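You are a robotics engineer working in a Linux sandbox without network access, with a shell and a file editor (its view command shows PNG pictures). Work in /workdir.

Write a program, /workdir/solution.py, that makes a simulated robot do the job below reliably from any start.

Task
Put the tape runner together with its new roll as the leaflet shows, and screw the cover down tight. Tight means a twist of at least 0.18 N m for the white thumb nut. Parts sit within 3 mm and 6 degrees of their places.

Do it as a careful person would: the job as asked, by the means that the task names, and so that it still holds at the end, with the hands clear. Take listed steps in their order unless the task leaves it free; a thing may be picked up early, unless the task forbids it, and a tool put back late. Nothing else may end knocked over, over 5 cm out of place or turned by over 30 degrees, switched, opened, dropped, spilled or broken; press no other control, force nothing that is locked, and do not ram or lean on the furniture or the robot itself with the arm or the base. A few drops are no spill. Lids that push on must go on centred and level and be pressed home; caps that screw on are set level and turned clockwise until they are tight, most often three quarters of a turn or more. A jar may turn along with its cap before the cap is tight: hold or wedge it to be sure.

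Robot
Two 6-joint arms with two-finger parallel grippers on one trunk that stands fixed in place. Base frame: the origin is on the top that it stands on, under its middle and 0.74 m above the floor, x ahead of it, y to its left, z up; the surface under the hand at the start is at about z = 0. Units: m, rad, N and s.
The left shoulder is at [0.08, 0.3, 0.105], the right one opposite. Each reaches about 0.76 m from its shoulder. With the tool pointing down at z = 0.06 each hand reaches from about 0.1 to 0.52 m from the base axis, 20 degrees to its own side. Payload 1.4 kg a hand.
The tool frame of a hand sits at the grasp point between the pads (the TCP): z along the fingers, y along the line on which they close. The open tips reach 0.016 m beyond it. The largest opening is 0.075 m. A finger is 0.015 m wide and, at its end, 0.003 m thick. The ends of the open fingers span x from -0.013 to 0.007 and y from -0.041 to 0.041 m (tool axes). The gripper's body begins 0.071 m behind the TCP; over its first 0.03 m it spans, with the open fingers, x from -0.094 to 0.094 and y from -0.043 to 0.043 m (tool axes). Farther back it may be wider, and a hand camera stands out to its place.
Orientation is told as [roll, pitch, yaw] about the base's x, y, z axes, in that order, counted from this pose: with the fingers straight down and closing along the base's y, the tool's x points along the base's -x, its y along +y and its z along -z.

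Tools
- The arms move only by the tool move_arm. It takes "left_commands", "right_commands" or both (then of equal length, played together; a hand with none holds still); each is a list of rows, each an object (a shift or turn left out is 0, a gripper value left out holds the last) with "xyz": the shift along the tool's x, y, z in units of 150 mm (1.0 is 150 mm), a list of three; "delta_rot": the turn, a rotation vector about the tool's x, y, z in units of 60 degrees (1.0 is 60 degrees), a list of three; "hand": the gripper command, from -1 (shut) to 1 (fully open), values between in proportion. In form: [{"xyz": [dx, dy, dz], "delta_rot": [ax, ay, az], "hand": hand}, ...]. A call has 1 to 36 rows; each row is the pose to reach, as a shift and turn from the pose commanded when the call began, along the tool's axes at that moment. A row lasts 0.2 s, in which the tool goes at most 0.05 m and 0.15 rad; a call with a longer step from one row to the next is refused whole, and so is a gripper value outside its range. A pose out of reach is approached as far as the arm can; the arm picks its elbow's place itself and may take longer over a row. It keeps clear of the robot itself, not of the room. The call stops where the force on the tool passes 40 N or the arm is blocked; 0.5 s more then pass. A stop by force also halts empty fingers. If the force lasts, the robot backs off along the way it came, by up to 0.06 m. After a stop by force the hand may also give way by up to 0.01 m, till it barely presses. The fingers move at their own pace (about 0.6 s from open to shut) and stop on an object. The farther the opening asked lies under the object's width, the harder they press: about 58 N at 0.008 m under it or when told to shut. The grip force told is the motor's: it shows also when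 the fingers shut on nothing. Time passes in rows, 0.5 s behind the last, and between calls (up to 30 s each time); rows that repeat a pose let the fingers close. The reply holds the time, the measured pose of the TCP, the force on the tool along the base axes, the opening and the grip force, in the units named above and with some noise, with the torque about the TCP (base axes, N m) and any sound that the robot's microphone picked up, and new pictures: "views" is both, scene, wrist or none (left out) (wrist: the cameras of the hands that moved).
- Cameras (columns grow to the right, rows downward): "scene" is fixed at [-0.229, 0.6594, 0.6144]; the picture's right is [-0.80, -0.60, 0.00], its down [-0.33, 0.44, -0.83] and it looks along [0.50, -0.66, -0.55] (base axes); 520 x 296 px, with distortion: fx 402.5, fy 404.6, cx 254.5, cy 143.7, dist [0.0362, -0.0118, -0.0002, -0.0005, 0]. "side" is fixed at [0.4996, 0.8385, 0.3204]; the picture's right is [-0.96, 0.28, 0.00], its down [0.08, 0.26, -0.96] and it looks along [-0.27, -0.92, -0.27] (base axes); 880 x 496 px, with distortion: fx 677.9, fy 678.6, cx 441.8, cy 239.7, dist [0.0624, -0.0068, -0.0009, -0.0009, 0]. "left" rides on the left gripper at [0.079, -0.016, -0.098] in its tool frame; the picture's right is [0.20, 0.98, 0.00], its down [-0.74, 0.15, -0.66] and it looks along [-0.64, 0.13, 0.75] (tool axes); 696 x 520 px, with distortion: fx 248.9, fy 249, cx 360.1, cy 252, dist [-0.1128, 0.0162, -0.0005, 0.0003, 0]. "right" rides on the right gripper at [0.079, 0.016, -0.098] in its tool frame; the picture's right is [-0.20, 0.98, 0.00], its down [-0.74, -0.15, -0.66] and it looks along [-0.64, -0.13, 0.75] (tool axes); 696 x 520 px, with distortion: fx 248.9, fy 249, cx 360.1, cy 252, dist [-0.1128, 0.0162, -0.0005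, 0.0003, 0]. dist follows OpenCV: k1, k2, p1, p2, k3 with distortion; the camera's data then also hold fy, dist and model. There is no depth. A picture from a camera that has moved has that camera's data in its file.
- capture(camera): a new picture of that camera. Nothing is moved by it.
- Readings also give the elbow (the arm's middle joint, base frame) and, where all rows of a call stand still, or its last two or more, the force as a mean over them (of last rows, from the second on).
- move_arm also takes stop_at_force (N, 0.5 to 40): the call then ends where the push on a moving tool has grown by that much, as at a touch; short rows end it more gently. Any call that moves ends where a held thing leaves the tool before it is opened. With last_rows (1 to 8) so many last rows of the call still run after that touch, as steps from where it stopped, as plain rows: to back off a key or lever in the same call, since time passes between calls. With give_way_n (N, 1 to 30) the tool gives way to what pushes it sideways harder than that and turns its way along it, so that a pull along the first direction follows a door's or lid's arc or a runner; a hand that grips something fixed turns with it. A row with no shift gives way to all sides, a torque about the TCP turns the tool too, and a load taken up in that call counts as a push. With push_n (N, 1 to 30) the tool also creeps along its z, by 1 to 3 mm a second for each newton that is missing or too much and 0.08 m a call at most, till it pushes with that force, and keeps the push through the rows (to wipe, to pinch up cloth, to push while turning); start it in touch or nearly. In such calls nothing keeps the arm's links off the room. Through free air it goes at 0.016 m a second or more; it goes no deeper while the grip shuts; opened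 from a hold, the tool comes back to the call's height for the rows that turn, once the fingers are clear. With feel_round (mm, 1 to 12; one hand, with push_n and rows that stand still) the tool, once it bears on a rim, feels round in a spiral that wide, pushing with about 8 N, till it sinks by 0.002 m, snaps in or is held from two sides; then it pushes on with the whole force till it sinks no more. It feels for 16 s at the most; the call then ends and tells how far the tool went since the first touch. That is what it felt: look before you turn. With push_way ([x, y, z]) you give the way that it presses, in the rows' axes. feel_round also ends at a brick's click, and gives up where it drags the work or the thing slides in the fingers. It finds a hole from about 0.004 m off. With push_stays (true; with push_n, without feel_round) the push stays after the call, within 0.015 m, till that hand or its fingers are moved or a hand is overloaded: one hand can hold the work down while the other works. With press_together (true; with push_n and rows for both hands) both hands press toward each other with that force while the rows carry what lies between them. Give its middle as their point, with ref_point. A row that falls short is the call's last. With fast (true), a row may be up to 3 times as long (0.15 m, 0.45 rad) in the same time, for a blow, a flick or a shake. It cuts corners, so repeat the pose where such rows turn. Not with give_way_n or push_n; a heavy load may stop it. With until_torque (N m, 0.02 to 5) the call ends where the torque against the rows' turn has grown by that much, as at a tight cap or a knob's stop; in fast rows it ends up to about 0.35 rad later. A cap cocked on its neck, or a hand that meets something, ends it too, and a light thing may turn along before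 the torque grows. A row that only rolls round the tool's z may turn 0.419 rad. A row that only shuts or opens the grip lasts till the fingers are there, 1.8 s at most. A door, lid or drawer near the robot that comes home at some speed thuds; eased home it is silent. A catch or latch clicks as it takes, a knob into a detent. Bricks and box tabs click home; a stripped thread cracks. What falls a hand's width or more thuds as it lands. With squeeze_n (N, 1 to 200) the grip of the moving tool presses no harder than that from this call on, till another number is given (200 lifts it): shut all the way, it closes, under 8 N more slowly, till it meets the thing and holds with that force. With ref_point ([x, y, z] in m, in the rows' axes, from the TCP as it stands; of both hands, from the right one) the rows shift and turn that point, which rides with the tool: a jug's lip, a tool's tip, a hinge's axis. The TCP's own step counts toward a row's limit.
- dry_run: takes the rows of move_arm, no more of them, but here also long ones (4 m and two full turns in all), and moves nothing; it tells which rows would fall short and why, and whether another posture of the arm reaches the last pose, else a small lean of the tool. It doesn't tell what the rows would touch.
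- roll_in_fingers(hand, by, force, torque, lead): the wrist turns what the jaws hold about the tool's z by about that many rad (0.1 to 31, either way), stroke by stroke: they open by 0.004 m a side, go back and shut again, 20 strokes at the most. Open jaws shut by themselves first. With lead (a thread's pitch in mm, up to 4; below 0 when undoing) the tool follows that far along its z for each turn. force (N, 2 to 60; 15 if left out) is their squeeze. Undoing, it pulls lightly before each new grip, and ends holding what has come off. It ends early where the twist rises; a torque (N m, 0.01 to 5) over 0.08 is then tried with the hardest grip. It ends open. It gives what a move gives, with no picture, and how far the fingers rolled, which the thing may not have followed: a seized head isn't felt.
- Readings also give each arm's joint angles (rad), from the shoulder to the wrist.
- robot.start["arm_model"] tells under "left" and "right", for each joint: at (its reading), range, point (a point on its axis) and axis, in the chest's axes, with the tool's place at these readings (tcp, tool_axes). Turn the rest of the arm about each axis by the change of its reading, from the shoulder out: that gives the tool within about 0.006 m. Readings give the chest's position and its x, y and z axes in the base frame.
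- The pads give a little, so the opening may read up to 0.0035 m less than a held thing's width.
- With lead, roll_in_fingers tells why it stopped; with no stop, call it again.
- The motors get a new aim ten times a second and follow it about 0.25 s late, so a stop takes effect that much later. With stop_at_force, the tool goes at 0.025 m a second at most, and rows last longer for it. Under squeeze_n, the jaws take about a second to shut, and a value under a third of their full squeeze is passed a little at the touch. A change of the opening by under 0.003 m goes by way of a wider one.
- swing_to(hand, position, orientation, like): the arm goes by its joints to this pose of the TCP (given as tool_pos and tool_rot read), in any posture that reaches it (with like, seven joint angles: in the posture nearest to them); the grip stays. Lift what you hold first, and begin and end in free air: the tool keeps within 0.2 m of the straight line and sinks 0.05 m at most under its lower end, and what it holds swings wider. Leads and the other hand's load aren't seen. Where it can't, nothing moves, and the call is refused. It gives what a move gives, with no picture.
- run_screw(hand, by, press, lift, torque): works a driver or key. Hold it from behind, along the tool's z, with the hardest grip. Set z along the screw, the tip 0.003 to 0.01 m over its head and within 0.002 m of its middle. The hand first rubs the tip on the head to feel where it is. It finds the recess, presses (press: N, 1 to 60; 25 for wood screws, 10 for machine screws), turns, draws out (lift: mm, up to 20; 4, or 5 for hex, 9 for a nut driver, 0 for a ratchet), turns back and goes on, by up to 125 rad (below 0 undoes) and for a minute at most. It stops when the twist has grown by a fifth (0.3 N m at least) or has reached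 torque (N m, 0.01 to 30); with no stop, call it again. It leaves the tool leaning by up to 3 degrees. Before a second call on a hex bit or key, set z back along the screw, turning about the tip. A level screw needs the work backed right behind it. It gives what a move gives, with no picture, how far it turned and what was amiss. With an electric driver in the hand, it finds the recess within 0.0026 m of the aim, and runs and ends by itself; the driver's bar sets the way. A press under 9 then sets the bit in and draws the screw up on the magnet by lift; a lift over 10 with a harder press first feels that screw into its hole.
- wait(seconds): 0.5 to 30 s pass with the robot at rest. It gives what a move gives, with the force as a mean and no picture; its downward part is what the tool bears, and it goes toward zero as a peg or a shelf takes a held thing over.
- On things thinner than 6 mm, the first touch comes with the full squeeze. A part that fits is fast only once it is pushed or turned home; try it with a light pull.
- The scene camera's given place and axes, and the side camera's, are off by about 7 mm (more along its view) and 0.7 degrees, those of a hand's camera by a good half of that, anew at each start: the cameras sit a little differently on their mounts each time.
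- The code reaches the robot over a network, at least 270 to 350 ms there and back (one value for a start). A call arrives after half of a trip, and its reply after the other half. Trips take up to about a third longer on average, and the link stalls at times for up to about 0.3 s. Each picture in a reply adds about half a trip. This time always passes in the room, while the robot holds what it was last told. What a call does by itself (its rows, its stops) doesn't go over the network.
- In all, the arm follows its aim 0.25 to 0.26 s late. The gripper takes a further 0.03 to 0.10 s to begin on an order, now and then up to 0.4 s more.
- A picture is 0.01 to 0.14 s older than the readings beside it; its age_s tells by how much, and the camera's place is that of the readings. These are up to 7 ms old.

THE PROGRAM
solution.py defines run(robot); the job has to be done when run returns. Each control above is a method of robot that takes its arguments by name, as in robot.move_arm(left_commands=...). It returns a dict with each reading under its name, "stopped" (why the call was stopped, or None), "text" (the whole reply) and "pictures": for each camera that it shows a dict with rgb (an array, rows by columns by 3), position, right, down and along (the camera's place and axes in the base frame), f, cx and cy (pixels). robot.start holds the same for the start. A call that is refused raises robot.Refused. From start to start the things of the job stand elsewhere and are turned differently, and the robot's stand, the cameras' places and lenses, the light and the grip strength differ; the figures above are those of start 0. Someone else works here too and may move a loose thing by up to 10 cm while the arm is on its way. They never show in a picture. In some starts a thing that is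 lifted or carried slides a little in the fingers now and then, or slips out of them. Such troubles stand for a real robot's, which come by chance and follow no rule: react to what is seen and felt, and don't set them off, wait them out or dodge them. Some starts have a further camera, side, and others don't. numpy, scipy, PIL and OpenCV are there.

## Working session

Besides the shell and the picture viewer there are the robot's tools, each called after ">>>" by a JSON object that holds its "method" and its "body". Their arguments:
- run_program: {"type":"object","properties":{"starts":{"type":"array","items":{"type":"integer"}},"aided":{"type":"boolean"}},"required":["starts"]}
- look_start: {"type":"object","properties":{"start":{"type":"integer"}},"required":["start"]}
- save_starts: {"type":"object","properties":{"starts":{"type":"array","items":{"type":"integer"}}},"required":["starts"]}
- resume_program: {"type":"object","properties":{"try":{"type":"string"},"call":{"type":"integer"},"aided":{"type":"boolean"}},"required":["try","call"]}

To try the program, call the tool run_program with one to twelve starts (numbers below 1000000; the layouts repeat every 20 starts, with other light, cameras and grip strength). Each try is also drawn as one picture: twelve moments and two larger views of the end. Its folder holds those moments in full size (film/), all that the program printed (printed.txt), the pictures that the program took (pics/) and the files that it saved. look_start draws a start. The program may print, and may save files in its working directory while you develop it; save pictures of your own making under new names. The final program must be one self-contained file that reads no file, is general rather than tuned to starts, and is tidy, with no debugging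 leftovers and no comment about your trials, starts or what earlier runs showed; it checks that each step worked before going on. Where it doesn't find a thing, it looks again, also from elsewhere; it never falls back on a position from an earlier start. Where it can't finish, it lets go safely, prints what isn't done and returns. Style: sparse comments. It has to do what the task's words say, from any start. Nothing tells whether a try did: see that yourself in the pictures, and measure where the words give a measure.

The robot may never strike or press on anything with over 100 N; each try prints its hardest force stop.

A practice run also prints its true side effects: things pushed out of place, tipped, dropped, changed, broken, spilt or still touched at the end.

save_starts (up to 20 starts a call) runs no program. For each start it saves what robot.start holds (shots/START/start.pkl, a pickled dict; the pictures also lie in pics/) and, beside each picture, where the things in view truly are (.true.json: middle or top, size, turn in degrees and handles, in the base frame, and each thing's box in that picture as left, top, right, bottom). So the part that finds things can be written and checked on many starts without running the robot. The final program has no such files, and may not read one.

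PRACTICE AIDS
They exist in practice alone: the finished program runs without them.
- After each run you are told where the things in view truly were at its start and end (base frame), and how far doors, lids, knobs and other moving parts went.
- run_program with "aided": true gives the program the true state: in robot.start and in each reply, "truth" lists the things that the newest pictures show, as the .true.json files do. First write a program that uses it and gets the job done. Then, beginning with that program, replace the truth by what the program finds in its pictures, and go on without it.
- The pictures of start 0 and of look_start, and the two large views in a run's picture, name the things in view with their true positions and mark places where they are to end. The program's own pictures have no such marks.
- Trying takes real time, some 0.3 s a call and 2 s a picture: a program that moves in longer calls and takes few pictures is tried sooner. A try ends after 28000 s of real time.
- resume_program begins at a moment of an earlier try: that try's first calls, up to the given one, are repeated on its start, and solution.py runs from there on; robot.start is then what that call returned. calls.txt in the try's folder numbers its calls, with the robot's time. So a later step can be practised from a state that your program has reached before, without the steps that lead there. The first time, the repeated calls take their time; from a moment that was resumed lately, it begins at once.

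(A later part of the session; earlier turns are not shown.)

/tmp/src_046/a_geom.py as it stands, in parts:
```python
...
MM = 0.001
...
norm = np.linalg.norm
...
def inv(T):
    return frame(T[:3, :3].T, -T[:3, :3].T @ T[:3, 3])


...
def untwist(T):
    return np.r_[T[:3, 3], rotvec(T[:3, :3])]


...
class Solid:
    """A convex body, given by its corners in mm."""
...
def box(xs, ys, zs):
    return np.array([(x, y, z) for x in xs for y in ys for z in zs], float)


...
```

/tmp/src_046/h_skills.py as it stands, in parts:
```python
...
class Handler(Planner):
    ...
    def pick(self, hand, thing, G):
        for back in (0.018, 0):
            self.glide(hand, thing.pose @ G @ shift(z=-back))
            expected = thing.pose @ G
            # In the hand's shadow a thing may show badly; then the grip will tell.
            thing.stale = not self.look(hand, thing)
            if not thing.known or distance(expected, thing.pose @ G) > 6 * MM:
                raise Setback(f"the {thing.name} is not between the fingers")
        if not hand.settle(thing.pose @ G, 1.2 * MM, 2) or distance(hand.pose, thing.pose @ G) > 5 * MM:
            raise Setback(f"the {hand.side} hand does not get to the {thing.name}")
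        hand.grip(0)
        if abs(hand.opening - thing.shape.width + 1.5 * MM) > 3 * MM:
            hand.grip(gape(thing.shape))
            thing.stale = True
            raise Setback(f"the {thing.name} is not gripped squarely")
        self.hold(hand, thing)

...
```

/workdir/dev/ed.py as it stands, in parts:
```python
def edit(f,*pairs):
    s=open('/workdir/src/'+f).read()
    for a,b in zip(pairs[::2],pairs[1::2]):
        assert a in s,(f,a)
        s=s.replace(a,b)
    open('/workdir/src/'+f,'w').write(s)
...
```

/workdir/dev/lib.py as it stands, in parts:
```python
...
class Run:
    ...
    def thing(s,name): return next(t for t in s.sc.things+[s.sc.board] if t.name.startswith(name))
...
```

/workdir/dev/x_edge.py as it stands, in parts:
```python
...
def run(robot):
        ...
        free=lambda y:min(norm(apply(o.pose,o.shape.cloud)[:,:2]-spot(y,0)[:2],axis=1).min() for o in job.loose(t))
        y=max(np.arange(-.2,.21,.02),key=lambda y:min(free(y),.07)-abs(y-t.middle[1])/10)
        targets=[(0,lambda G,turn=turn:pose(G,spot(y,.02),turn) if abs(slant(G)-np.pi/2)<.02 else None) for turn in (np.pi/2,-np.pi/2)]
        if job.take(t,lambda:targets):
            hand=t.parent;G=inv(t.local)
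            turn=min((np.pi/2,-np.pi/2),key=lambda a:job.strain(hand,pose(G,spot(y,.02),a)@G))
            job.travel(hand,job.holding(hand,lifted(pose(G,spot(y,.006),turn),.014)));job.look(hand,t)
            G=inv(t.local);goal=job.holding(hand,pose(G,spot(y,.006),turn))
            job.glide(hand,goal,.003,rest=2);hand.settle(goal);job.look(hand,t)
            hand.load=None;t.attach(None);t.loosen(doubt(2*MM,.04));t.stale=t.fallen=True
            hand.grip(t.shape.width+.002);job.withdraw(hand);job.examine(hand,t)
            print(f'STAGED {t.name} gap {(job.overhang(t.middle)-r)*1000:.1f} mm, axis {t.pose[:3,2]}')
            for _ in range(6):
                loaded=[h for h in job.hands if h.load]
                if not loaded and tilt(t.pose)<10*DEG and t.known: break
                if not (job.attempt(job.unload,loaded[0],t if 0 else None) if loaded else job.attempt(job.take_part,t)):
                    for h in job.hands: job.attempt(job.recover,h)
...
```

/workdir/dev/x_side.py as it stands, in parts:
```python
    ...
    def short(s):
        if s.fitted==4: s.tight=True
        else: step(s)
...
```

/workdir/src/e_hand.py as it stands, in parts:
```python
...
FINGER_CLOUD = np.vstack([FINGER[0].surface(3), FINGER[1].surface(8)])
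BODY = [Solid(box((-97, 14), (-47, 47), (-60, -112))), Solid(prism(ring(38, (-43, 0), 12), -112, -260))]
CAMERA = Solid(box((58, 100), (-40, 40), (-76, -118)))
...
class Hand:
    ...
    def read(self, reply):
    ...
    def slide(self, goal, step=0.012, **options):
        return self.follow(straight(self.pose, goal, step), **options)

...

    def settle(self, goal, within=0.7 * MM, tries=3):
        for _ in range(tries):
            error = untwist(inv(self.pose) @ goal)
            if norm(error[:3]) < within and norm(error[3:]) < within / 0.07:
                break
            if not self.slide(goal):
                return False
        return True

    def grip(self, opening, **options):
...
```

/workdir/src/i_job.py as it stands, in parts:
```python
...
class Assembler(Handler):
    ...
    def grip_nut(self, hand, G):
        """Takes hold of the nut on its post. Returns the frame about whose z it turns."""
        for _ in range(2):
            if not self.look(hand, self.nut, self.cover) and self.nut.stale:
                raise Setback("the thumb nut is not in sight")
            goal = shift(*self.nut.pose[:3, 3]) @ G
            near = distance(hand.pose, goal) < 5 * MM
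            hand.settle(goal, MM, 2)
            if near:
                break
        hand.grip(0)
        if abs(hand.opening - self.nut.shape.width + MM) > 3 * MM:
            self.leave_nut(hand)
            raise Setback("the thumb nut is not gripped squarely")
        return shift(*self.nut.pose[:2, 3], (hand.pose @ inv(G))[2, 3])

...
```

```bash
cd /workdir && cat dev/mock.py | head -120; cat dev/build.sh
```

```text
# kinematic mock: the planner on made-up layouts, with perfect sight. mock.py FIRST LAST [v]
import sys,json,time,io,contextlib,traceback
exec(open('/workdir/dev/lib.py').read())
np.set_printoptions(precision=1,suppress=True,linewidth=200)
L=json.load(open('/workdir/dev/layouts.json'));START=pickle.load(open('/workdir/shots/1000/start.pkl','rb'))
class Robot:
    start=START
    class Refused(Exception): pass
def settle(sc,t,xy,yaw,rng):
    sh=t.shape;R=rot(UP*yaw)
    if 'roller' in t.name and rng.random()<.15: R=R@rot([np.pi/2,0,0])
    for _ in range(2):
        T=frame(R,np.r_[xy,0]-R@sh.middle);c=apply(T,sh.corners);T=lifted(T,-c[:,2].min());over=sc.overhang(c)
        if over.min()>0: return T
        com=apply(T,sh.middle*[.8,1,1])
        if sc.overhang(com)<0: return lifted(T,BOARD)
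        if 'roller' in t.name: return None
        break
    loc=apply(inv(sc.board.pose),com);k=np.argmax(np.abs(loc[:2])-[.145,.3]);out=sc.board.pose[:3,k]*np.sign(loc[k])
    edge=com-out*sc.overhang(com);edge[2]=BOARD;T=lifted(T,BOARD)
    for a in np.arange(0,40,.25)*DEG:
        U=shift(*edge)@frame(rot(cross(UP,out)*a))@shift(*-edge)@T
        if apply(U,sh.corners)[:,2].min()<0: return U
def layout(sc,seed):
    rng=np.random.default_rng(seed);pick=lambda:L[str(rng.integers(20))]
    b=np.array(pick()['board']['centre'][:2])+rng.normal(0,[.004,.02])
    sc.board.put(None,frame(rot(UP*rng.normal(0,.015)),np.r_[b,0]),np.zeros(6));sc.board.resting=True
    placed=[]
    for t in [sc.case,sc.cover]+sc.things[2:]:
        far=max(np.hypot(l[t.name]['centre'][0]-.06,abs(l[t.name]['centre'][1])-.3) for l in L.values())+.01
        for _ in range(999):
            l=pick();xy=np.array(l[t.name]['centre'][:2])+(b-l['board']['centre'][:2])*rng.random()+rng.normal(0,.035,2)
            T=settle(sc,t,xy,rng.uniform(0,2*np.pi),rng)
            if T is None or sc.reach((*xy,0)).min()>far or xy[0]<.14: continue
            c=apply(T,t.shape.cloud)
            if min(s.depth(apply(inv(F),c)).min() for F,s in sc.fixtures())<.022: continue
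            if placed and min(sc.spacing(t,T,[sc.outline(o,o.pose) for o in placed]))<GAP: continue
            if placed and min(sc.spacing(o,o.pose,[sc.outline(t,T)])[0] for o in placed)<GAP: continue
            break
        else: raise RuntimeError
        t.put(None,T,np.zeros(6));t.resting=tilt(T)<.01 or tilt(T)>1.5;t.stale=True;placed.append(t)
GAP=.012
class Mock(Assembler):
    def picture(s,h): return None
    def detect(s,*a,**k): return True
    def study(s,h,v,wanted=(),seek=False):
        seen={t for t in wanted if t and s.share(h,t,h.pose)>(.2 if t.shape.round else .1)}
        for t in seen: t.stale=False;t.known=True
        return seen
    def release(s,h,c):
        t=h.load;super().release(h,0*c);s.moves+=1
        if t.name in SEATS and norm(s.misfit(t)[:2,3])<.003: t.put(None,s.seat(t)@frame(s.misfit(t)[:3,:3].T)@inv(s.seat(t))@frame(t.pose[:3,:3],s.seat(t)[:3,3]),np.zeros(6))
        else:
            c=apply(t.pose,t.shape.corners);floor=BOARD*(s.overhang(t.middle)<0)
            R=t.pose[:3,:3]
            if tilt(t.pose)<3*DEG or not t.shape.round: R=between(R[:,2],UP)@R
            T=frame(R,t.middle-R@t.shape.middle);t.put(None,lifted(T,floor-apply(T,t.shape.corners)[:,2].min()),np.zeros(6))
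        t.resting=True;print('  put',t.name,(t.middle*1000).round(),h.side)
    def tighten(s):
        s.locate(s.cover);h,g=s.strokes();s.travel(h,shift(*s.nut.pose[:3,3])@g[0]@shift(z=-.02),gape(s.nut.shape));s.tight=True;s.stroke=len(g)
def follow(h,poses,opening=None,rest=1,**o):
    js=[h.joints(T) for T in poses]
    if min(h.leeway(q) for q,_ in js)<min(h.leeway(h.q),0)-8*MM: h.balked.append(poses[-1]);raise Setback('furniture')
    if opening: h.opening=opening
    h.trail=[h.pose]+poses;h.stopped=None
    ign=[t for t in SC.things if t.known and norm(apply(t.pose,t.shape.cloud)-apply(poses[-1],PINCH),axis=1).min()<.012 and not h.load]
    ob=SC.obstacles(h,*ign);cl=hand_cloud(h.opening)
    g=min(ob.gap(apply(T,cl)) for T in poses)
    if g<-2*MM: SC.hits.append((round(g*1000),sys._getframe(2).f_code.co_name,sys._getframe(3).f_code.co_name))
    if min(s for _,s in js)<-.01: SC.hits.append(('limit',round(min(s for _,s in js),3),sys._getframe(3).f_code.co_name))
    h.q=js[-1][0];h.nudge(np.zeros(18));h.aim=h.reading=h.pose;return True
def grip(h,opening,**o):
    if opening==0:
        t=h.load or min(SC.loose(),key=lambda t:norm(apply(t.pose,t.shape.grips)-apply(h.pose,PINCH),axis=1).min());opening=t.shape.width-MM
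    h.opening=opening;h.stopped=None
Hand.follow,Hand.grip=follow,grip
def make(seed):
    global SC
    SC=sc=Mock(Robot());sc.filter.covariance[:]=0;sc.moves,sc.hits,sc.stroke=0,[],0
    for h in sc.hands: h.q=h.joints(h.lookout(*PARK))[0];h.nudge(np.zeros(18))
    layout(sc,seed);return sc
def draw(sc):
    im=np.full((620,1100,3),235,np.uint8);px=lambda X:np.c_[550-X[:,1]*1000+50,600-X[:,0]*1000].astype(np.int32)
    cols=dict(board=(225,200,160),cover=(150,110,210),case=(190,160,230));cols.update({'large wheel':(50,110,220),'small wheel':(240,200,40),'tape roll':(255,255,255),'spool':(220,40,40),'guide roller':(30,160,60),'nose roller':(30,30,30),'thumb nut':(200,255,255)})
    for s in COLUMNS: cv2.fillConvexPoly(im,cv2.convexHull(px(s.corners[s.corners[:,2]<.14])),(120,120,120))
    for t in [sc.board,sc.case]+sc.things[2:]+[sc.cover]:
        h=cv2.convexHull(px(apply(t.pose,t.shape.corners)));cv2.fillConvexPoly(im,h,cols[t.name]);cv2.polylines(im,[h],True,(0,0,0))
        if tilt(t.pose)>.02: cv2.putText(im,'%.0f'%(tilt(t.pose)/DEG),tuple(px(t.middle[None])[0]+12),0,.5,(200,0,0))
    return im
if __name__=='__main__':
  for seed in range(int(sys.argv[1]),int(sys.argv[2])):
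    t0=time.process_time();out=io.StringIO();sc=make(seed);first_=draw(sc)
    with contextlib.redirect_stdout(out):
        try: sc.work();sc.stand_clear()
        except Exception: traceback.print_exc(file=out)
    sets=[l[9:50] for l in out.getvalue().split('\n') if l.startswith('Setback')]
    print(seed,'OK' if sc.tight else 'FAIL',sc.fitted,'moves',sc.moves,'stroke',sc.stroke,'cpu',round(time.process_time()-t0),sc.hits[:4],sorted(set(sets)),len(sets),'CRASH'*('Traceback' in out.getvalue()),flush=True)
    if len(sys.argv)>3: print(out.getvalue());save(np.vstack([first_,draw(sc)]))
#!/bin/bash
# build.sh            -> final ; build.sh dev [extra.py] -> with recorder
cd /workdir
if [ -z "$1" ]; then cat src/[a-z]_*.py > solution.py; else shift; cat src/[a-z]_*.py "$@" dev/rec.py > solution.py; fi
python -m py_compile solution.py && wc -l solution.py
```

```bash
cd /workdir && export OMP_NUM_THREADS=1 && python - <<'EOF'
exec(open('dev/ed.py').read())
edit('e_hand.py',"BODY = [Solid(box((-97, 14), (-47, 47), (-60, -112)))","BODY = [Solid(box((-97, 14), (-47, 47), (-55, -112)))",
"""    def settle(self, goal, within=0.7 * MM, tries=3):
        for _ in range(tries):
            error = untwist(inv(self.pose) @ goal)
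            if norm(error[:3]) < within and norm(error[3:]) < within / 0.07:
                break
            if not self.slide(goal):
                return False
        return True
""","""    def settle(self, goal, within):
        \"\"\"Makes up what the hand has fallen short. Returns whether nothing was in its way.\"\"\"
        for _ in range(2):
            error = untwist(inv(self.pose) @ goal)
            if norm(error[:3]) < within and norm(error[3:]) < within / 0.07:
                break
            if norm(self.force) > 20 or not self.slide(goal):
                return False
        return True
""")
edit('h_skills.py',"hand.settle(thing.pose @ G, 1.2 * MM, 2)","hand.settle(thing.pose @ G, 1.2 * MM)")
edit('i_job.py',"hand.settle(goal, MM, 2)","hand.settle(goal, MM)")
EOF
grep -n "settle(" src/*.py dev/x_*.py | cut -c1-160; sed -i 's/hand.settle(goal);/hand.settle(goal,.0007);/' dev/x_edge.py
(python dev/mock.py 0 40 > /tmp/m1.txt 2>&1 &) ; (python dev/mock.py 40 80 > /tmp/m2.txt 2>&1 &); sleep 570; cat /tmp/m1.txt /tmp/m2.txt | cut -c1-170
```

```text
src/e_hand.py:170:    def settle(self, goal, within):
src/h_skills.py:136:        if not hand.settle(thing.pose @ G, 1.2 * MM) or distance(hand.pose, thing.pose @ G) > 5 * MM:
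src/i_job.py:191:            hand.settle(goal, MM)
dev/x_edge.py:25:            job.glide(hand,goal,.003,rest=2);hand.settle(goal);job.look(hand,t)
0 OK 8 moves 9 stroke 21 cpu 18 [] [] 0 
1 OK 8 moves 9 stroke 21 cpu 22 [] [] 0 
2 OK 8 moves 10 stroke 21 cpu 23 [] [] 0 
3 OK 8 moves 10 stroke 21 cpu 26 [] [] 0 
4 OK 8 moves 9 stroke 21 cpu 16 [] [] 0 
5 OK 8 moves 10 stroke 21 cpu 25 [] [] 0 
6 OK 8 moves 11 stroke 21 cpu 30 [] [] 0 
7 OK 8 moves 9 stroke 21 cpu 22 [] [] 0 
8 OK 8 moves 9 stroke 21 cpu 23 [] [] 0 
9 OK 8 moves 10 stroke 21 cpu 25 [] [] 0 
10 OK 8 moves 9 stroke 21 cpu 16 [] [] 0 
11 OK 8 moves 9 stroke 21 cpu 19 [] [] 0 
12 OK 8 moves 9 stroke 21 cpu 21 [] [] 0 
13 OK 8 moves 8 stroke 21 cpu 15 [] [] 0 
14 OK 8 moves 9 stroke 21 cpu 22 [] [] 0 
15 OK 8 moves 10 stroke 21 cpu 26 [] [] 0 
16 OK 8 moves 10 stroke 21 cpu 22 [] [] 0 
17 OK 8 moves 9 stroke 21 cpu 20 [] [] 0 
18 OK 8 moves 11 stroke 21 cpu 26 [] [] 0 
19 OK 8 moves 10 stroke 21 cpu 27 [] [] 0 
20 OK 8 moves 9 stroke 21 cpu 21 [] [] 0 
21 OK 8 moves 10 stroke 21 cpu 26 [] [] 0 
22 OK 8 moves 9 stroke 21 cpu 22 [] [] 0 
23 OK 8 moves 9 stroke 21 cpu 22 [] [] 0 
40 OK 8 moves 10 stroke 21 cpu 27 [] [] 0 
41 OK 8 moves 10 stroke 21 cpu 30 [] [] 0 
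42 OK 8 moves 9 stroke 21 cpu 22 [] [] 0 
43 OK 8 moves 9 stroke 21 cpu 19 [] [] 0 
44 OK 8 moves 8 stroke 21 cpu 17 [] [] 0 
45 OK 8 moves 10 stroke 21 cpu 23 [] [] 0 
46 OK 8 moves 8 stroke 21 cpu 16 [] [] 0 
47 OK 8 moves 9 stroke 21 cpu 23 [] [] 0 
48 OK 8 moves 9 stroke 21 cpu 20 [] [] 0 
49 OK 8 moves 8 stroke 21 cpu 14 [] [] 0 
50 OK 8 moves 8 stroke 21 cpu 16 [] [] 0 
51 OK 8 moves 10 stroke 21 cpu 22 [] [] 0 
52 OK 8 moves 9 stroke 21 cpu 19 [] [] 0 
53 OK 8 moves 10 stroke 21 cpu 18 [] [] 0 
54 OK 8 moves 9 stroke 21 cpu 22 [] [] 0 
55 OK 8 moves 9 stroke 21 cpu 23 [] [] 0 
56 OK 8 moves 8 stroke 21 cpu 14 [] [] 0 
57 OK 8 moves 10 stroke 21 cpu 23 [] [] 0 
58 OK 8 moves 10 stroke 21 cpu 23 [] [] 0 
59 OK 8 moves 11 stroke 21 cpu 31 [] [] 0 
60 OK 8 moves 10 stroke 21 cpu 25 [] [] 0 
61 OK 8 moves 9 stroke 21 cpu 19 [] [] 0 
62 OK 8 moves 10 stroke 21 cpu 31 [] [] 0 
63 OK 8 moves 10 stroke 21 cpu 25 [] [] 0 
64 OK 8 moves 9 stroke 21 cpu 22 [] [] 0 
```

```bash
cd /workdir && cat src/a_geom.py src/c_view.py
```

```text
"""Assembles the tape runner as its leaflet shows and screws the cover down.

Outlines of the parts, the board and the fingers are fitted to the hand cameras'
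pictures. A Kalman filter joins the fits with the arms' readings, so that it learns
where the hands truly are, and every move is aimed and checked by it.
"""
from functools import partial
from itertools import product
from operator import itemgetter

import cv2
import numpy as np
from scipy.linalg import block_diag
from scipy.spatial import ConvexHull
from scipy.spatial.distance import cdist
from scipy.spatial.transform import Rotation

MM = 0.001
DEG = np.pi / 180
UP = np.array([0.0, 0.0, 1.0])
TOOL_DOWN = np.diag([-1.0, 1.0, -1.0])
norm = np.linalg.norm
first = itemgetter(0)


# ---------------------------------------------------------------- geometry

def rot(vector):
    return cv2.Rodrigues(np.asarray(vector, float))[0]


def rotvec(R):
    return Rotation.from_matrix(R).as_rotvec()


def orthogonal(axes):
    return Rotation.from_matrix(np.transpose(axes)).as_matrix()


def cross(a, b):
    return np.array([a[1] * b[2] - a[2] * b[1], a[2] * b[0] - a[0] * b[2], a[0] * b[1] - a[1] * b[0]])


def frame(R=np.eye(3), p=(0, 0, 0)):
    T = np.eye(4)
    T[:3, :3], T[:3, 3] = R, p
    return T


def shift(x=0.0, y=0.0, z=0.0):
    return frame(p=(x, y, z))


def inv(T):
    return frame(T[:3, :3].T, -T[:3, :3].T @ T[:3, 3])


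def apply(T, X):
    return np.asarray(X) @ T[:3, :3].T + T[:3, 3]


def twist(x):
    return frame(rot(x[3:6]), x[:3])


def untwist(T):
    return np.r_[T[:3, 3], rotvec(T[:3, :3])]


def distance(a, b):
    """How far apart two poses are, with a turn counted at an arm of 70 mm."""
    move = untwist(inv(a) @ b)
    return max(norm(move[:3]), 0.07 * norm(move[3:]))


def carry(T):
    """Turns a small twist of a frame into the twist of what rides on it at T."""
    J = np.zeros((6, 6))
    J[:3, :3] = J[3:, 3:] = T[:3, :3].T
    J[:3, 3:] = T[:3, :3].T @ np.cross(np.eye(3), T[:3, 3]).T
    return J


def spread(length, angle):
    return np.r_[np.broadcast_to(length, 3), np.broadcast_to(angle, 3)]


def doubt(length, angle, T=np.eye(4)):
    """The covariance of a pose T, where the frame it is given in is that unsure."""
    return carry(T) @ np.diag(spread(length, angle) ** 2) @ carry(T).T


def unit(v):
    return np.asarray(v, float) / (norm(v) + 1e-12)


def wrap(angle):
    return (angle + np.pi) % (2 * np.pi) - np.pi


def heading(v):
    return np.arctan2(v[1], v[0])


def angle_about(axis, a, b):
    return np.arctan2(cross(a, b) @ axis, a @ b - (a @ axis) * (b @ axis))


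def between(a, b):
    """The shortest rotation that takes direction a to direction b."""
    axis = cross(a, b)
    angle = np.arctan2(norm(axis), np.dot(a, b))
    if norm(axis) < 1e-9:
        axis = cross(a, np.eye(3)[np.argmin(np.abs(a))])
    return rot(unit(axis) * angle)


def tilt(T):
    return np.arccos(np.clip(T[2, 2], -1, 1))


def tool_axes(yaw, pitch=0.0):
    """Fingers down; a negative pitch swings them forward, away from the camera."""
    return rot(UP * yaw) @ rot([0, pitch, 0]) @ TOOL_DOWN


def outside(X, low, high):
    """How far points lie outside a box."""
    return norm(X - np.clip(X, low, high), axis=-1)


def ramp(x, low, high):
    return np.clip((x - low) / (high - low), 0, 1)


class Solid:
    """A convex body, given by its corners in mm."""

    def __init__(self, corners):
        self.corners = np.asarray(corners, float)[ConvexHull(corners).vertices] * MM
        hull = ConvexHull(self.corners)
        self.planes, self.faces = np.unique(hull.equations.round(7), axis=0), hull.simplices
        self.middle = self.corners.mean(0)
        self.radius = norm(self.corners - self.middle, axis=1).max()

    def surface(self, spacing):
        """Points all over the body, about so many mm apart."""
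        points = [self.corners]
        for face in self.corners[self.faces]:
            n = int(norm(face - np.roll(face, 1, 0), axis=1).max() / (spacing * MM)) + 1
            points.append(np.array([(i, j, n - i - j) for i in range(n + 1) for j in range(n + 1 - i)]) @ face / n)
        points = np.vstack(points)
        return points[np.unique(np.round(points / (spacing * MM)), axis=0, return_index=True)[1]]

    def depth(self, X):
        """How far points lie outside the body (negative: inside)."""
        return (X @ self.planes[:, :3].T + self.planes[:, 3]).max(-1)

    def pierced(self, eye, X, grow):
        """Whether the rays from eye to X meet the body before X, and at all."""
        start = self.planes[:, :3] @ eye + self.planes[:, 3] - grow
        rate = (X - eye) @ self.planes[:, :3].T + 1e-15
        t = -start / rate
        enter = np.where(rate < 0, t, -np.inf).max(1)
        leave = np.where(rate > 0, t, np.inf).min(1)
        met = (enter < leave) & (leave > 0)
        return met & (enter < 1), met


def prism(outline, *levels):
    return np.vstack([np.c_[outline, np.full(len(outline), z)] for z in levels])


def box(xs, ys, zs):
    return np.array([(x, y, z) for x in xs for y in ys for z in zs], float)


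def ring(radius, centre=(0, 0), sides=40):
    a = np.arange(sides) * 2 * np.pi / sides
    return centre + radius * np.c_[np.cos(a), np.sin(a)]


def cylinder(radius, *levels):
    return prism(ring(radius), *levels)


class Kinematics:
    """A waist, three parallel joints, and two wrist joints whose axes meet."""

    def __init__(self, model, chest):
        self.joints = [i for i, axis in enumerate(model["axis"]) if norm(axis) > 0.5]
        self.home = np.array(model["at"])[self.joints]
        self.low, self.high = np.array(model["range"])[self.joints].T
        self.points = apply(chest, np.array(model["point"])[self.joints])
        self.axes = np.array([chest[:3, :3] @ unit(model["axis"][i]) for i in self.joints])
        self.tool = chest @ frame(orthogonal(model["tool_axes"]), model["tcp"])
        self.waist = self.points[0]
        self.wrist = self.points[4] + self.axes[4] * (self.axes[4] @ (self.points[5] - self.points[4]))

    def forward(self, q):
        """The tool's pose, its Jacobian in the tool's frame and the joints' places."""
        R, t = np.eye(3), np.zeros(3)
        axes, points = np.empty((6, 3)), np.empty((6, 3))
        for i in range(6):
            axes[i], points[i] = R @ self.axes[i], R @ self.points[i] + t
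            R = R @ rot(self.axes[i] * (q[i] - self.home[i]))
            t = points[i] - R @ self.points[i]
        T = frame(R, t) @ self.tool
        return T, np.hstack([np.cross(axes, T[:3, 3] - points) @ T[:3, :3], axes @ T[:3, :3]]).T, points

    def inverse(self, goal):
        """Joint angles for a pose, and their least distance (rad) from a limit."""
        axes, points, hinge = self.axes, self.points, self.axes[1]
        G = goal @ inv(self.tool)
        wrist, turns = apply(G, self.wrist) - self.waist, np.zeros(6)
        turns[0] = angle_about(axes[0], self.wrist - self.waist, wrist)
        back = rot(-axes[0] * turns[0])
        R, wrist = back @ G[:3, :3], back @ wrist + self.waist
        lean = np.arcsin(np.clip([R @ axes[5] @ hinge, axes[5] @ hinge], -1, 1))
        turns[4] = (lean[0] - lean[1]) * np.sign(cross(axes[4], axes[5]) @ hinge)
        swing = rot(axes[4] * turns[4])
        pitch = angle_about(hinge, swing @ axes[5], R @ axes[5])
        turns[5] = angle_about(axes[5], axes[4], (rot(hinge * pitch) @ swing).T @ R @ axes[4])
        reach = wrist - rot(hinge * pitch) @ (self.wrist - points[3]) - points[1]
        upper, fore = points[2] - points[1], points[3] - points[2]
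        cosine = (reach @ reach - upper @ upper - fore @ fore) / (2 * norm(upper) * norm(fore))
        turns[2] = np.arccos(np.clip(cosine, -1, 1)) - angle_about(hinge, upper, fore)
        turns[1] = angle_about(hinge, upper + rot(hinge * turns[2]) @ fore, reach)
        turns[3] = pitch - turns[1] - turns[2]
        middle = (self.low + self.high) / 2
        q = middle + wrap(self.home + turns - middle)
        return q, min((q - self.low).min(), (self.high - q).min(), 0.99 - cosine)


# ---------------------------------------------------------------- pictures

class View:
    """A hand camera's picture, white-balanced on the gripper's grey body and dimmed if that is too bright."""

    def __init__(self, picture):
        rgb = picture["rgb"]
        self.focal = np.array([picture["f"], picture.get("fy", picture["f"])])
        self.centre = np.array([picture["cx"], picture["cy"]])
        self.distortion = np.array(picture.get("dist", np.zeros(5)), float)
        self.size = np.array(rgb.shape[1::-1])
        self.told = frame(orthogonal([picture[k] for k in ("right", "down", "along")]), picture["position"])
        column = int(self.centre[0])
        grey = rgb[-45:-5, column - 25:column + 25].mean((0, 1)) + 1
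        # A colour cast shows less in what is bright.
        image = rgb * (grey.mean() / grey) ** ((420.0 - rgb) / (420 - grey.mean()))
        # Red clips first; it is guessed from how far green is over blue.
        guess = image[..., 1] * np.clip(image[..., 1] / (image[..., 2] + 1), 1, 1.2)
        image[..., 0] = np.maximum(image[..., 0], guess * (rgb[..., 0] > 250))
        self.gain = min(1, 70 / grey.mean())
        self.image = (self.gain * image).astype(np.float32)

    def pixels(self, X):
        xy = X[..., :2] / np.maximum(X[..., 2:], 0.005)
        x, y = xy[..., 0], xy[..., 1]
        r2 = x * x + y * y
        k1, k2, p1, p2 = self.distortion[:4]
        skew = np.stack([2 * p1 * x * y + p2 * (r2 + 2 * x * x),
                         2 * p2 * x * y + p1 * (r2 + 2 * y * y)], -1)
        return (xy * (1 + k1 * r2 + k2 * r2 * r2)[..., None] + skew) * self.focal + self.centre

    def rays(self, uv):
        X = np.concatenate([(uv - self.centre) / self.focal, np.ones(uv.shape[:-1] + (1,))], -1)
        for _ in range(15):
            X[..., :2] += (uv - self.pixels(X)) / self.focal
        return X

    def shows(self, X, margin=4):
        uv = self.pixels(X)
        return (X[..., 2] > 0.02) & ((uv > margin) & (uv < self.size - 1 - margin)).all(-1)

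    def colours(self, uv):
        uv = uv.astype(np.float32)
        return cv2.remap(self.image, uv[..., 0], uv[..., 1], cv2.INTER_LINEAR,
                         borderMode=cv2.BORDER_REPLICATE)

    def glare(self, uv):
        """How nearly the picture is clipped to white at these places, from 0 to 1."""
        return ramp(self.colours(uv).min(-1) / self.gain, 232, 248)

    def find_edges(self, uv, normal, reach, rule):
        """Offset along each normal to the best edge that fits the rule, and its weight."""
        t = np.arange(-round(2 * reach) - 4, round(2 * reach) + 5) / 2
        line = uv[:, None] + t[:, None] * normal[:, None]
        along = (normal[:, ::-1] * [1, -1])[:, None]
        colour = sum(self.colours(line + k * along) for k in (-1, 0, 1)) / 3
        slope = norm((colour[:, 2:] - colour[:, :-2]) @ CONTRAST.get(rule, np.eye(3)), axis=2)
        before, here, after, t = slope[:, 2:-4], slope[:, 3:-3], slope[:, 4:-2], t[4:-4]
        peak = (here >= before) & (here > after) & (here > 3)
        score = peak * rule(colour[:, :-8], colour[:, 8:]) * here / (here + 40)
        best = (score * np.exp(-0.5 * (t / reach) ** 2)).argmax(1)
        rows = np.arange(len(best))
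        found = score[rows, best] > 0
        a, b, c = before[rows, best], here[rows, best], after[rows, best]
        return t[best] + found * 0.25 * (a - c) / np.minimum(a - 2 * b + c, -1e-6), found * b / (b + 12)

    def best_shift(self, traces, reach):
        """The shift in the picture at which an outline meets most edges."""
        steps = np.arange(-reach, reach + 0.1, 1.0 if reach < 12 else 1.5)
        shifts = np.stack(np.meshgrid(steps, steps), -1).reshape(-1, 2)
        total = np.zeros(len(shifts))
        for trace in traces:
            uv, normal = trace.uv[::2, None] + shifts, trace.normal[::2, None]
            inner, outer = self.colours(uv - 1.6 * normal), self.colours(uv + 1.6 * normal)
            contrast = norm(inner - outer, axis=2)
            total += (trace.rule(inner, outer) * contrast / (contrast + 25)).sum(0)
        return shifts[np.argmax(total * (1 - 0.1 * (norm(shifts, axis=1) / reach) ** 2))]


class Trace:
    """Points on an edge of a model, where the picture should show them."""

    def __init__(self, view, T, points, tangents, rule, telling=1, slop=0.0):
        self.points, self.rule, self.telling = points, rule, telling
        self.slop = slop * view.focal[0] / norm(apply(T, points[0]))
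        self.uv = view.pixels(apply(T, points))
        along = view.pixels(apply(T, points + 1e-5 * tangents)) - self.uv
        self.normal = along[:, ::-1] * [1, -1] / (norm(along, axis=1)[:, None] + 1e-15)


def silhouette(view, T, corners):
    seen = apply(T, corners)
    if (seen[:, 2] < 0.02).any():
        seen = seen[seen[:, 2] >= 0.02]
        corners = apply(inv(T), seen)
    if len(corners) < 3:
        return np.empty((0, 3)), np.empty((0, 3))
    flat = seen[:, :2] / seen[:, 2:] * view.focal
    begin = cv2.convexHull(flat.astype(np.float32), returnPoints=False)[:, 0]
    end = np.roll(begin, -1)
    length = norm(flat[end] - flat[begin], axis=1) + 1e-9
    run = np.r_[0, np.cumsum(length)]
    count = int(np.clip(run[-1] / 2, 16, 300))
    s = (np.arange(count) + 0.5) * run[-1] / count
    k = np.searchsorted(run, s) - 1
    edge = corners[end[k]] - corners[begin[k]]
    return (corners[begin[k]] + edge * ((s - run[k]) / length[k])[:, None],
            edge / (norm(edge, axis=1)[:, None] + 1e-12))


def hidden(X, blockers, or_before=False):
    """Which points (camera frame) lie behind any of the (pose, solid, margin) blockers, or before one."""
    hid = np.zeros(len(X), bool)
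    way = X / norm(X, axis=1)[:, None]
    X = X - 3 * MM * way
    for T, solid, margin in blockers:
        near = ~hid & (norm(np.cross(way, apply(T, solid.middle)), axis=1) < solid.radius + margin)
        if near.any():
            back = inv(T)
            hid[near] = solid.pierced(back[:3, 3], apply(back, X[near]), margin)[int(or_before)]
    return hid


def trace_shape(view, T, shape, blockers, alike=()):
    """The shape's edges in sight, and the share of its telling edges that they make up.

    Its outline does not show against the solids that are alike in colour.
    """
    eye = inv(T)[:3, 3]
    traces, possible, in_sight = [], 0, 0
    for edge in shape.edges:
        if edge.facing and edge.facing * unit(eye - edge.corners.mean(0))[2] < 0.2:
            continue
        points, tangents = edge.sample(view, T)
        if not len(points):
            continue
        X, backed = apply(T, points), np.zeros(len(points), bool)
        shown = (points[:, 2] >= edge.above) & ~hidden(X, alike if edge.telling == 1 else (), True)
        for solid in shape.solids:
            before, met = solid.pierced(eye, points, -0.15 * MM)
            shown &= ~before
            backed |= met
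        clear = view.shows(X)
        clear[clear] = ~hidden(X[clear], blockers)
        for rule, where in ((edge.outer, ~backed), (edge.inner, backed)):
            if rule is None:
                continue
            use = shown & where & clear
            if edge.telling == 1:
                possible += (shown & where).sum()
                in_sight += use.sum()
            if rule in (white_edge, steel_edge, any_edge):
                use &= view.glare(view.pixels(X)[:, None] + ring(1.5, sides=4)).min(1) < 0.75
            if use.any():
                traces.append(Trace(view, T, points[use], tangents[use], rule, edge.telling, edge.slop))
    return traces, in_sight / max(possible, 1)


class Fit:
    """Fits a pose in the camera's frame to a picture's edges, held by a prior.

    Two more unknowns are how far outlines seem grown by blur, and how far clipped white spreads, in pixels.
    """

    GROWTH, GROWTH_DOUBT = np.array([0, 0.5]), np.array([0.15, 0.4])

    def __init__(self, view, T, covariance, tracer, noise=0.3):
        self.view, self.T, self.start, self.noise = view, T, T, noise
        self.quality = self.score = self.count = self.groups = self.surprise = 0.0
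        self.prior, self.grown = np.linalg.inv(covariance), self.GROWTH
        traces, self.share = tracer(T)
        traces = [t for t in traces if t.telling]
        if sum(len(t.uv) for t in traces) < 12:
            return
        uv, J = self.slopes(*(np.vstack([getattr(t, k) for t in traces]) for k in ("points", "normal")))
        reach = min(3 * np.sqrt(np.percentile((J @ covariance * J).sum(1), 90)), 30)
        size = np.ptp(uv, axis=0).max()
        if reach > size / 6:
            move = view.best_shift(traces, reach)
            self.solve([(t, t.normal @ move, np.ones(len(t.uv))) for t in traces], 1.5)
            reach = size / 6
        while reach > 3.5:
            self.refine(tracer, reach)
            reach *= 0.6
        for reach in (3, 2, 1.5):
            self.refine(tracer, reach)

    def slopes(self, points, normal):
        X = apply(self.T, points)
        uv = self.view.pixels(X)
        slope = ((self.view.pixels(X + np.eye(3)[:, None] * 1e-6) - uv) * normal).sum(2).T * 1e6
        slope = slope @ self.T[:3, :3]
        return uv, np.c_[slope, np.cross(points, slope)]

    def refine(self, tracer, reach):
        traces, self.share = tracer(self.T)
        traces = [t for t in traces if t.telling or reach <= 6]
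        self.quality = self.score = self.count = 0
        if any(t.telling for t in traces):
            self.solve([(t, *self.view.find_edges(t.uv, t.normal, reach + t.slop, t.rule)) for t in traces],
                       reach / 4)

    def solve(self, found, scale):
        points = np.vstack([t.points for t, _, _ in found])
        normal = np.vstack([t.normal for t, _, _ in found])
        target = np.vstack([t.uv + offset[:, None] * t.normal for t, offset, _ in found])
        weight = np.concatenate([w for _, _, w in found])
        telling = np.concatenate([np.full(len(w), t.telling) for t, _, w in found])
        slop = np.concatenate([np.full(len(w), 1 + t.slop / self.noise) for t, _, w in found])
        # Neighbouring points err alike, so a long outline counts as fewer of them.
        sigma = self.noise * max(2.0, np.sqrt(len(points) / 30)) * max(1, scale * 2)
        glare = self.view.glare(np.stack([target - 2 * normal, target + 2 * normal], 1))
        growth = np.c_[np.ones(len(points)), (glare[:, 0] - glare[:, 1]) * (scale < 1.5)]
        for _ in range(3):
            uv, J = self.slopes(points, normal)
            J = np.c_[J, growth] / slop[:, None]
            error = (((uv - target) * normal).sum(1) + growth @ self.grown) / slop
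            W = weight ** 2 / (1 + (error / scale) ** 2) / sigma ** 2
            info, pull = J.T @ (J * W[:, None]), -J.T @ (W * error)
            info[6:, 6:] += np.diag(self.GROWTH_DOUBT ** -2)
            pull[6:] -= (self.grown - self.GROWTH) * self.GROWTH_DOUBT ** -2
            total, offset = info.copy(), untwist(inv(self.start) @ self.T)
            total[:6, :6] += self.prior
            step = np.linalg.solve(total, pull - np.r_[self.prior @ offset, 0, 0])
            self.T, self.grown = self.T @ twist(step), self.grown + step[6:]
        traded = info[:6, 6:] @ np.linalg.inv(info[6:, 6:])
        self.info = info[:6, :6] - traded @ info[6:, :6]
        self.pull = pull[:6] - traded @ pull[6:] + self.info @ offset
        self.surprise = offset @ self.prior @ offset
        self.count, self.groups = (telling > 0).sum(), sum((telling == k).sum() > 7 for k in (1, 2))
        met = (weight > 0) / (1 + (error / (2.7 * self.noise)) ** 4)
        shares = [(met[telling == k].sum() + 2) / ((telling == k).sum() + 2) for k in (1, 2)]
        self.quality = min(shares[0], 1.4 * shares[1])
        self.score = np.mean(np.sqrt(weight) / (1 + (error / (1.5 * self.noise)) ** 2))
```

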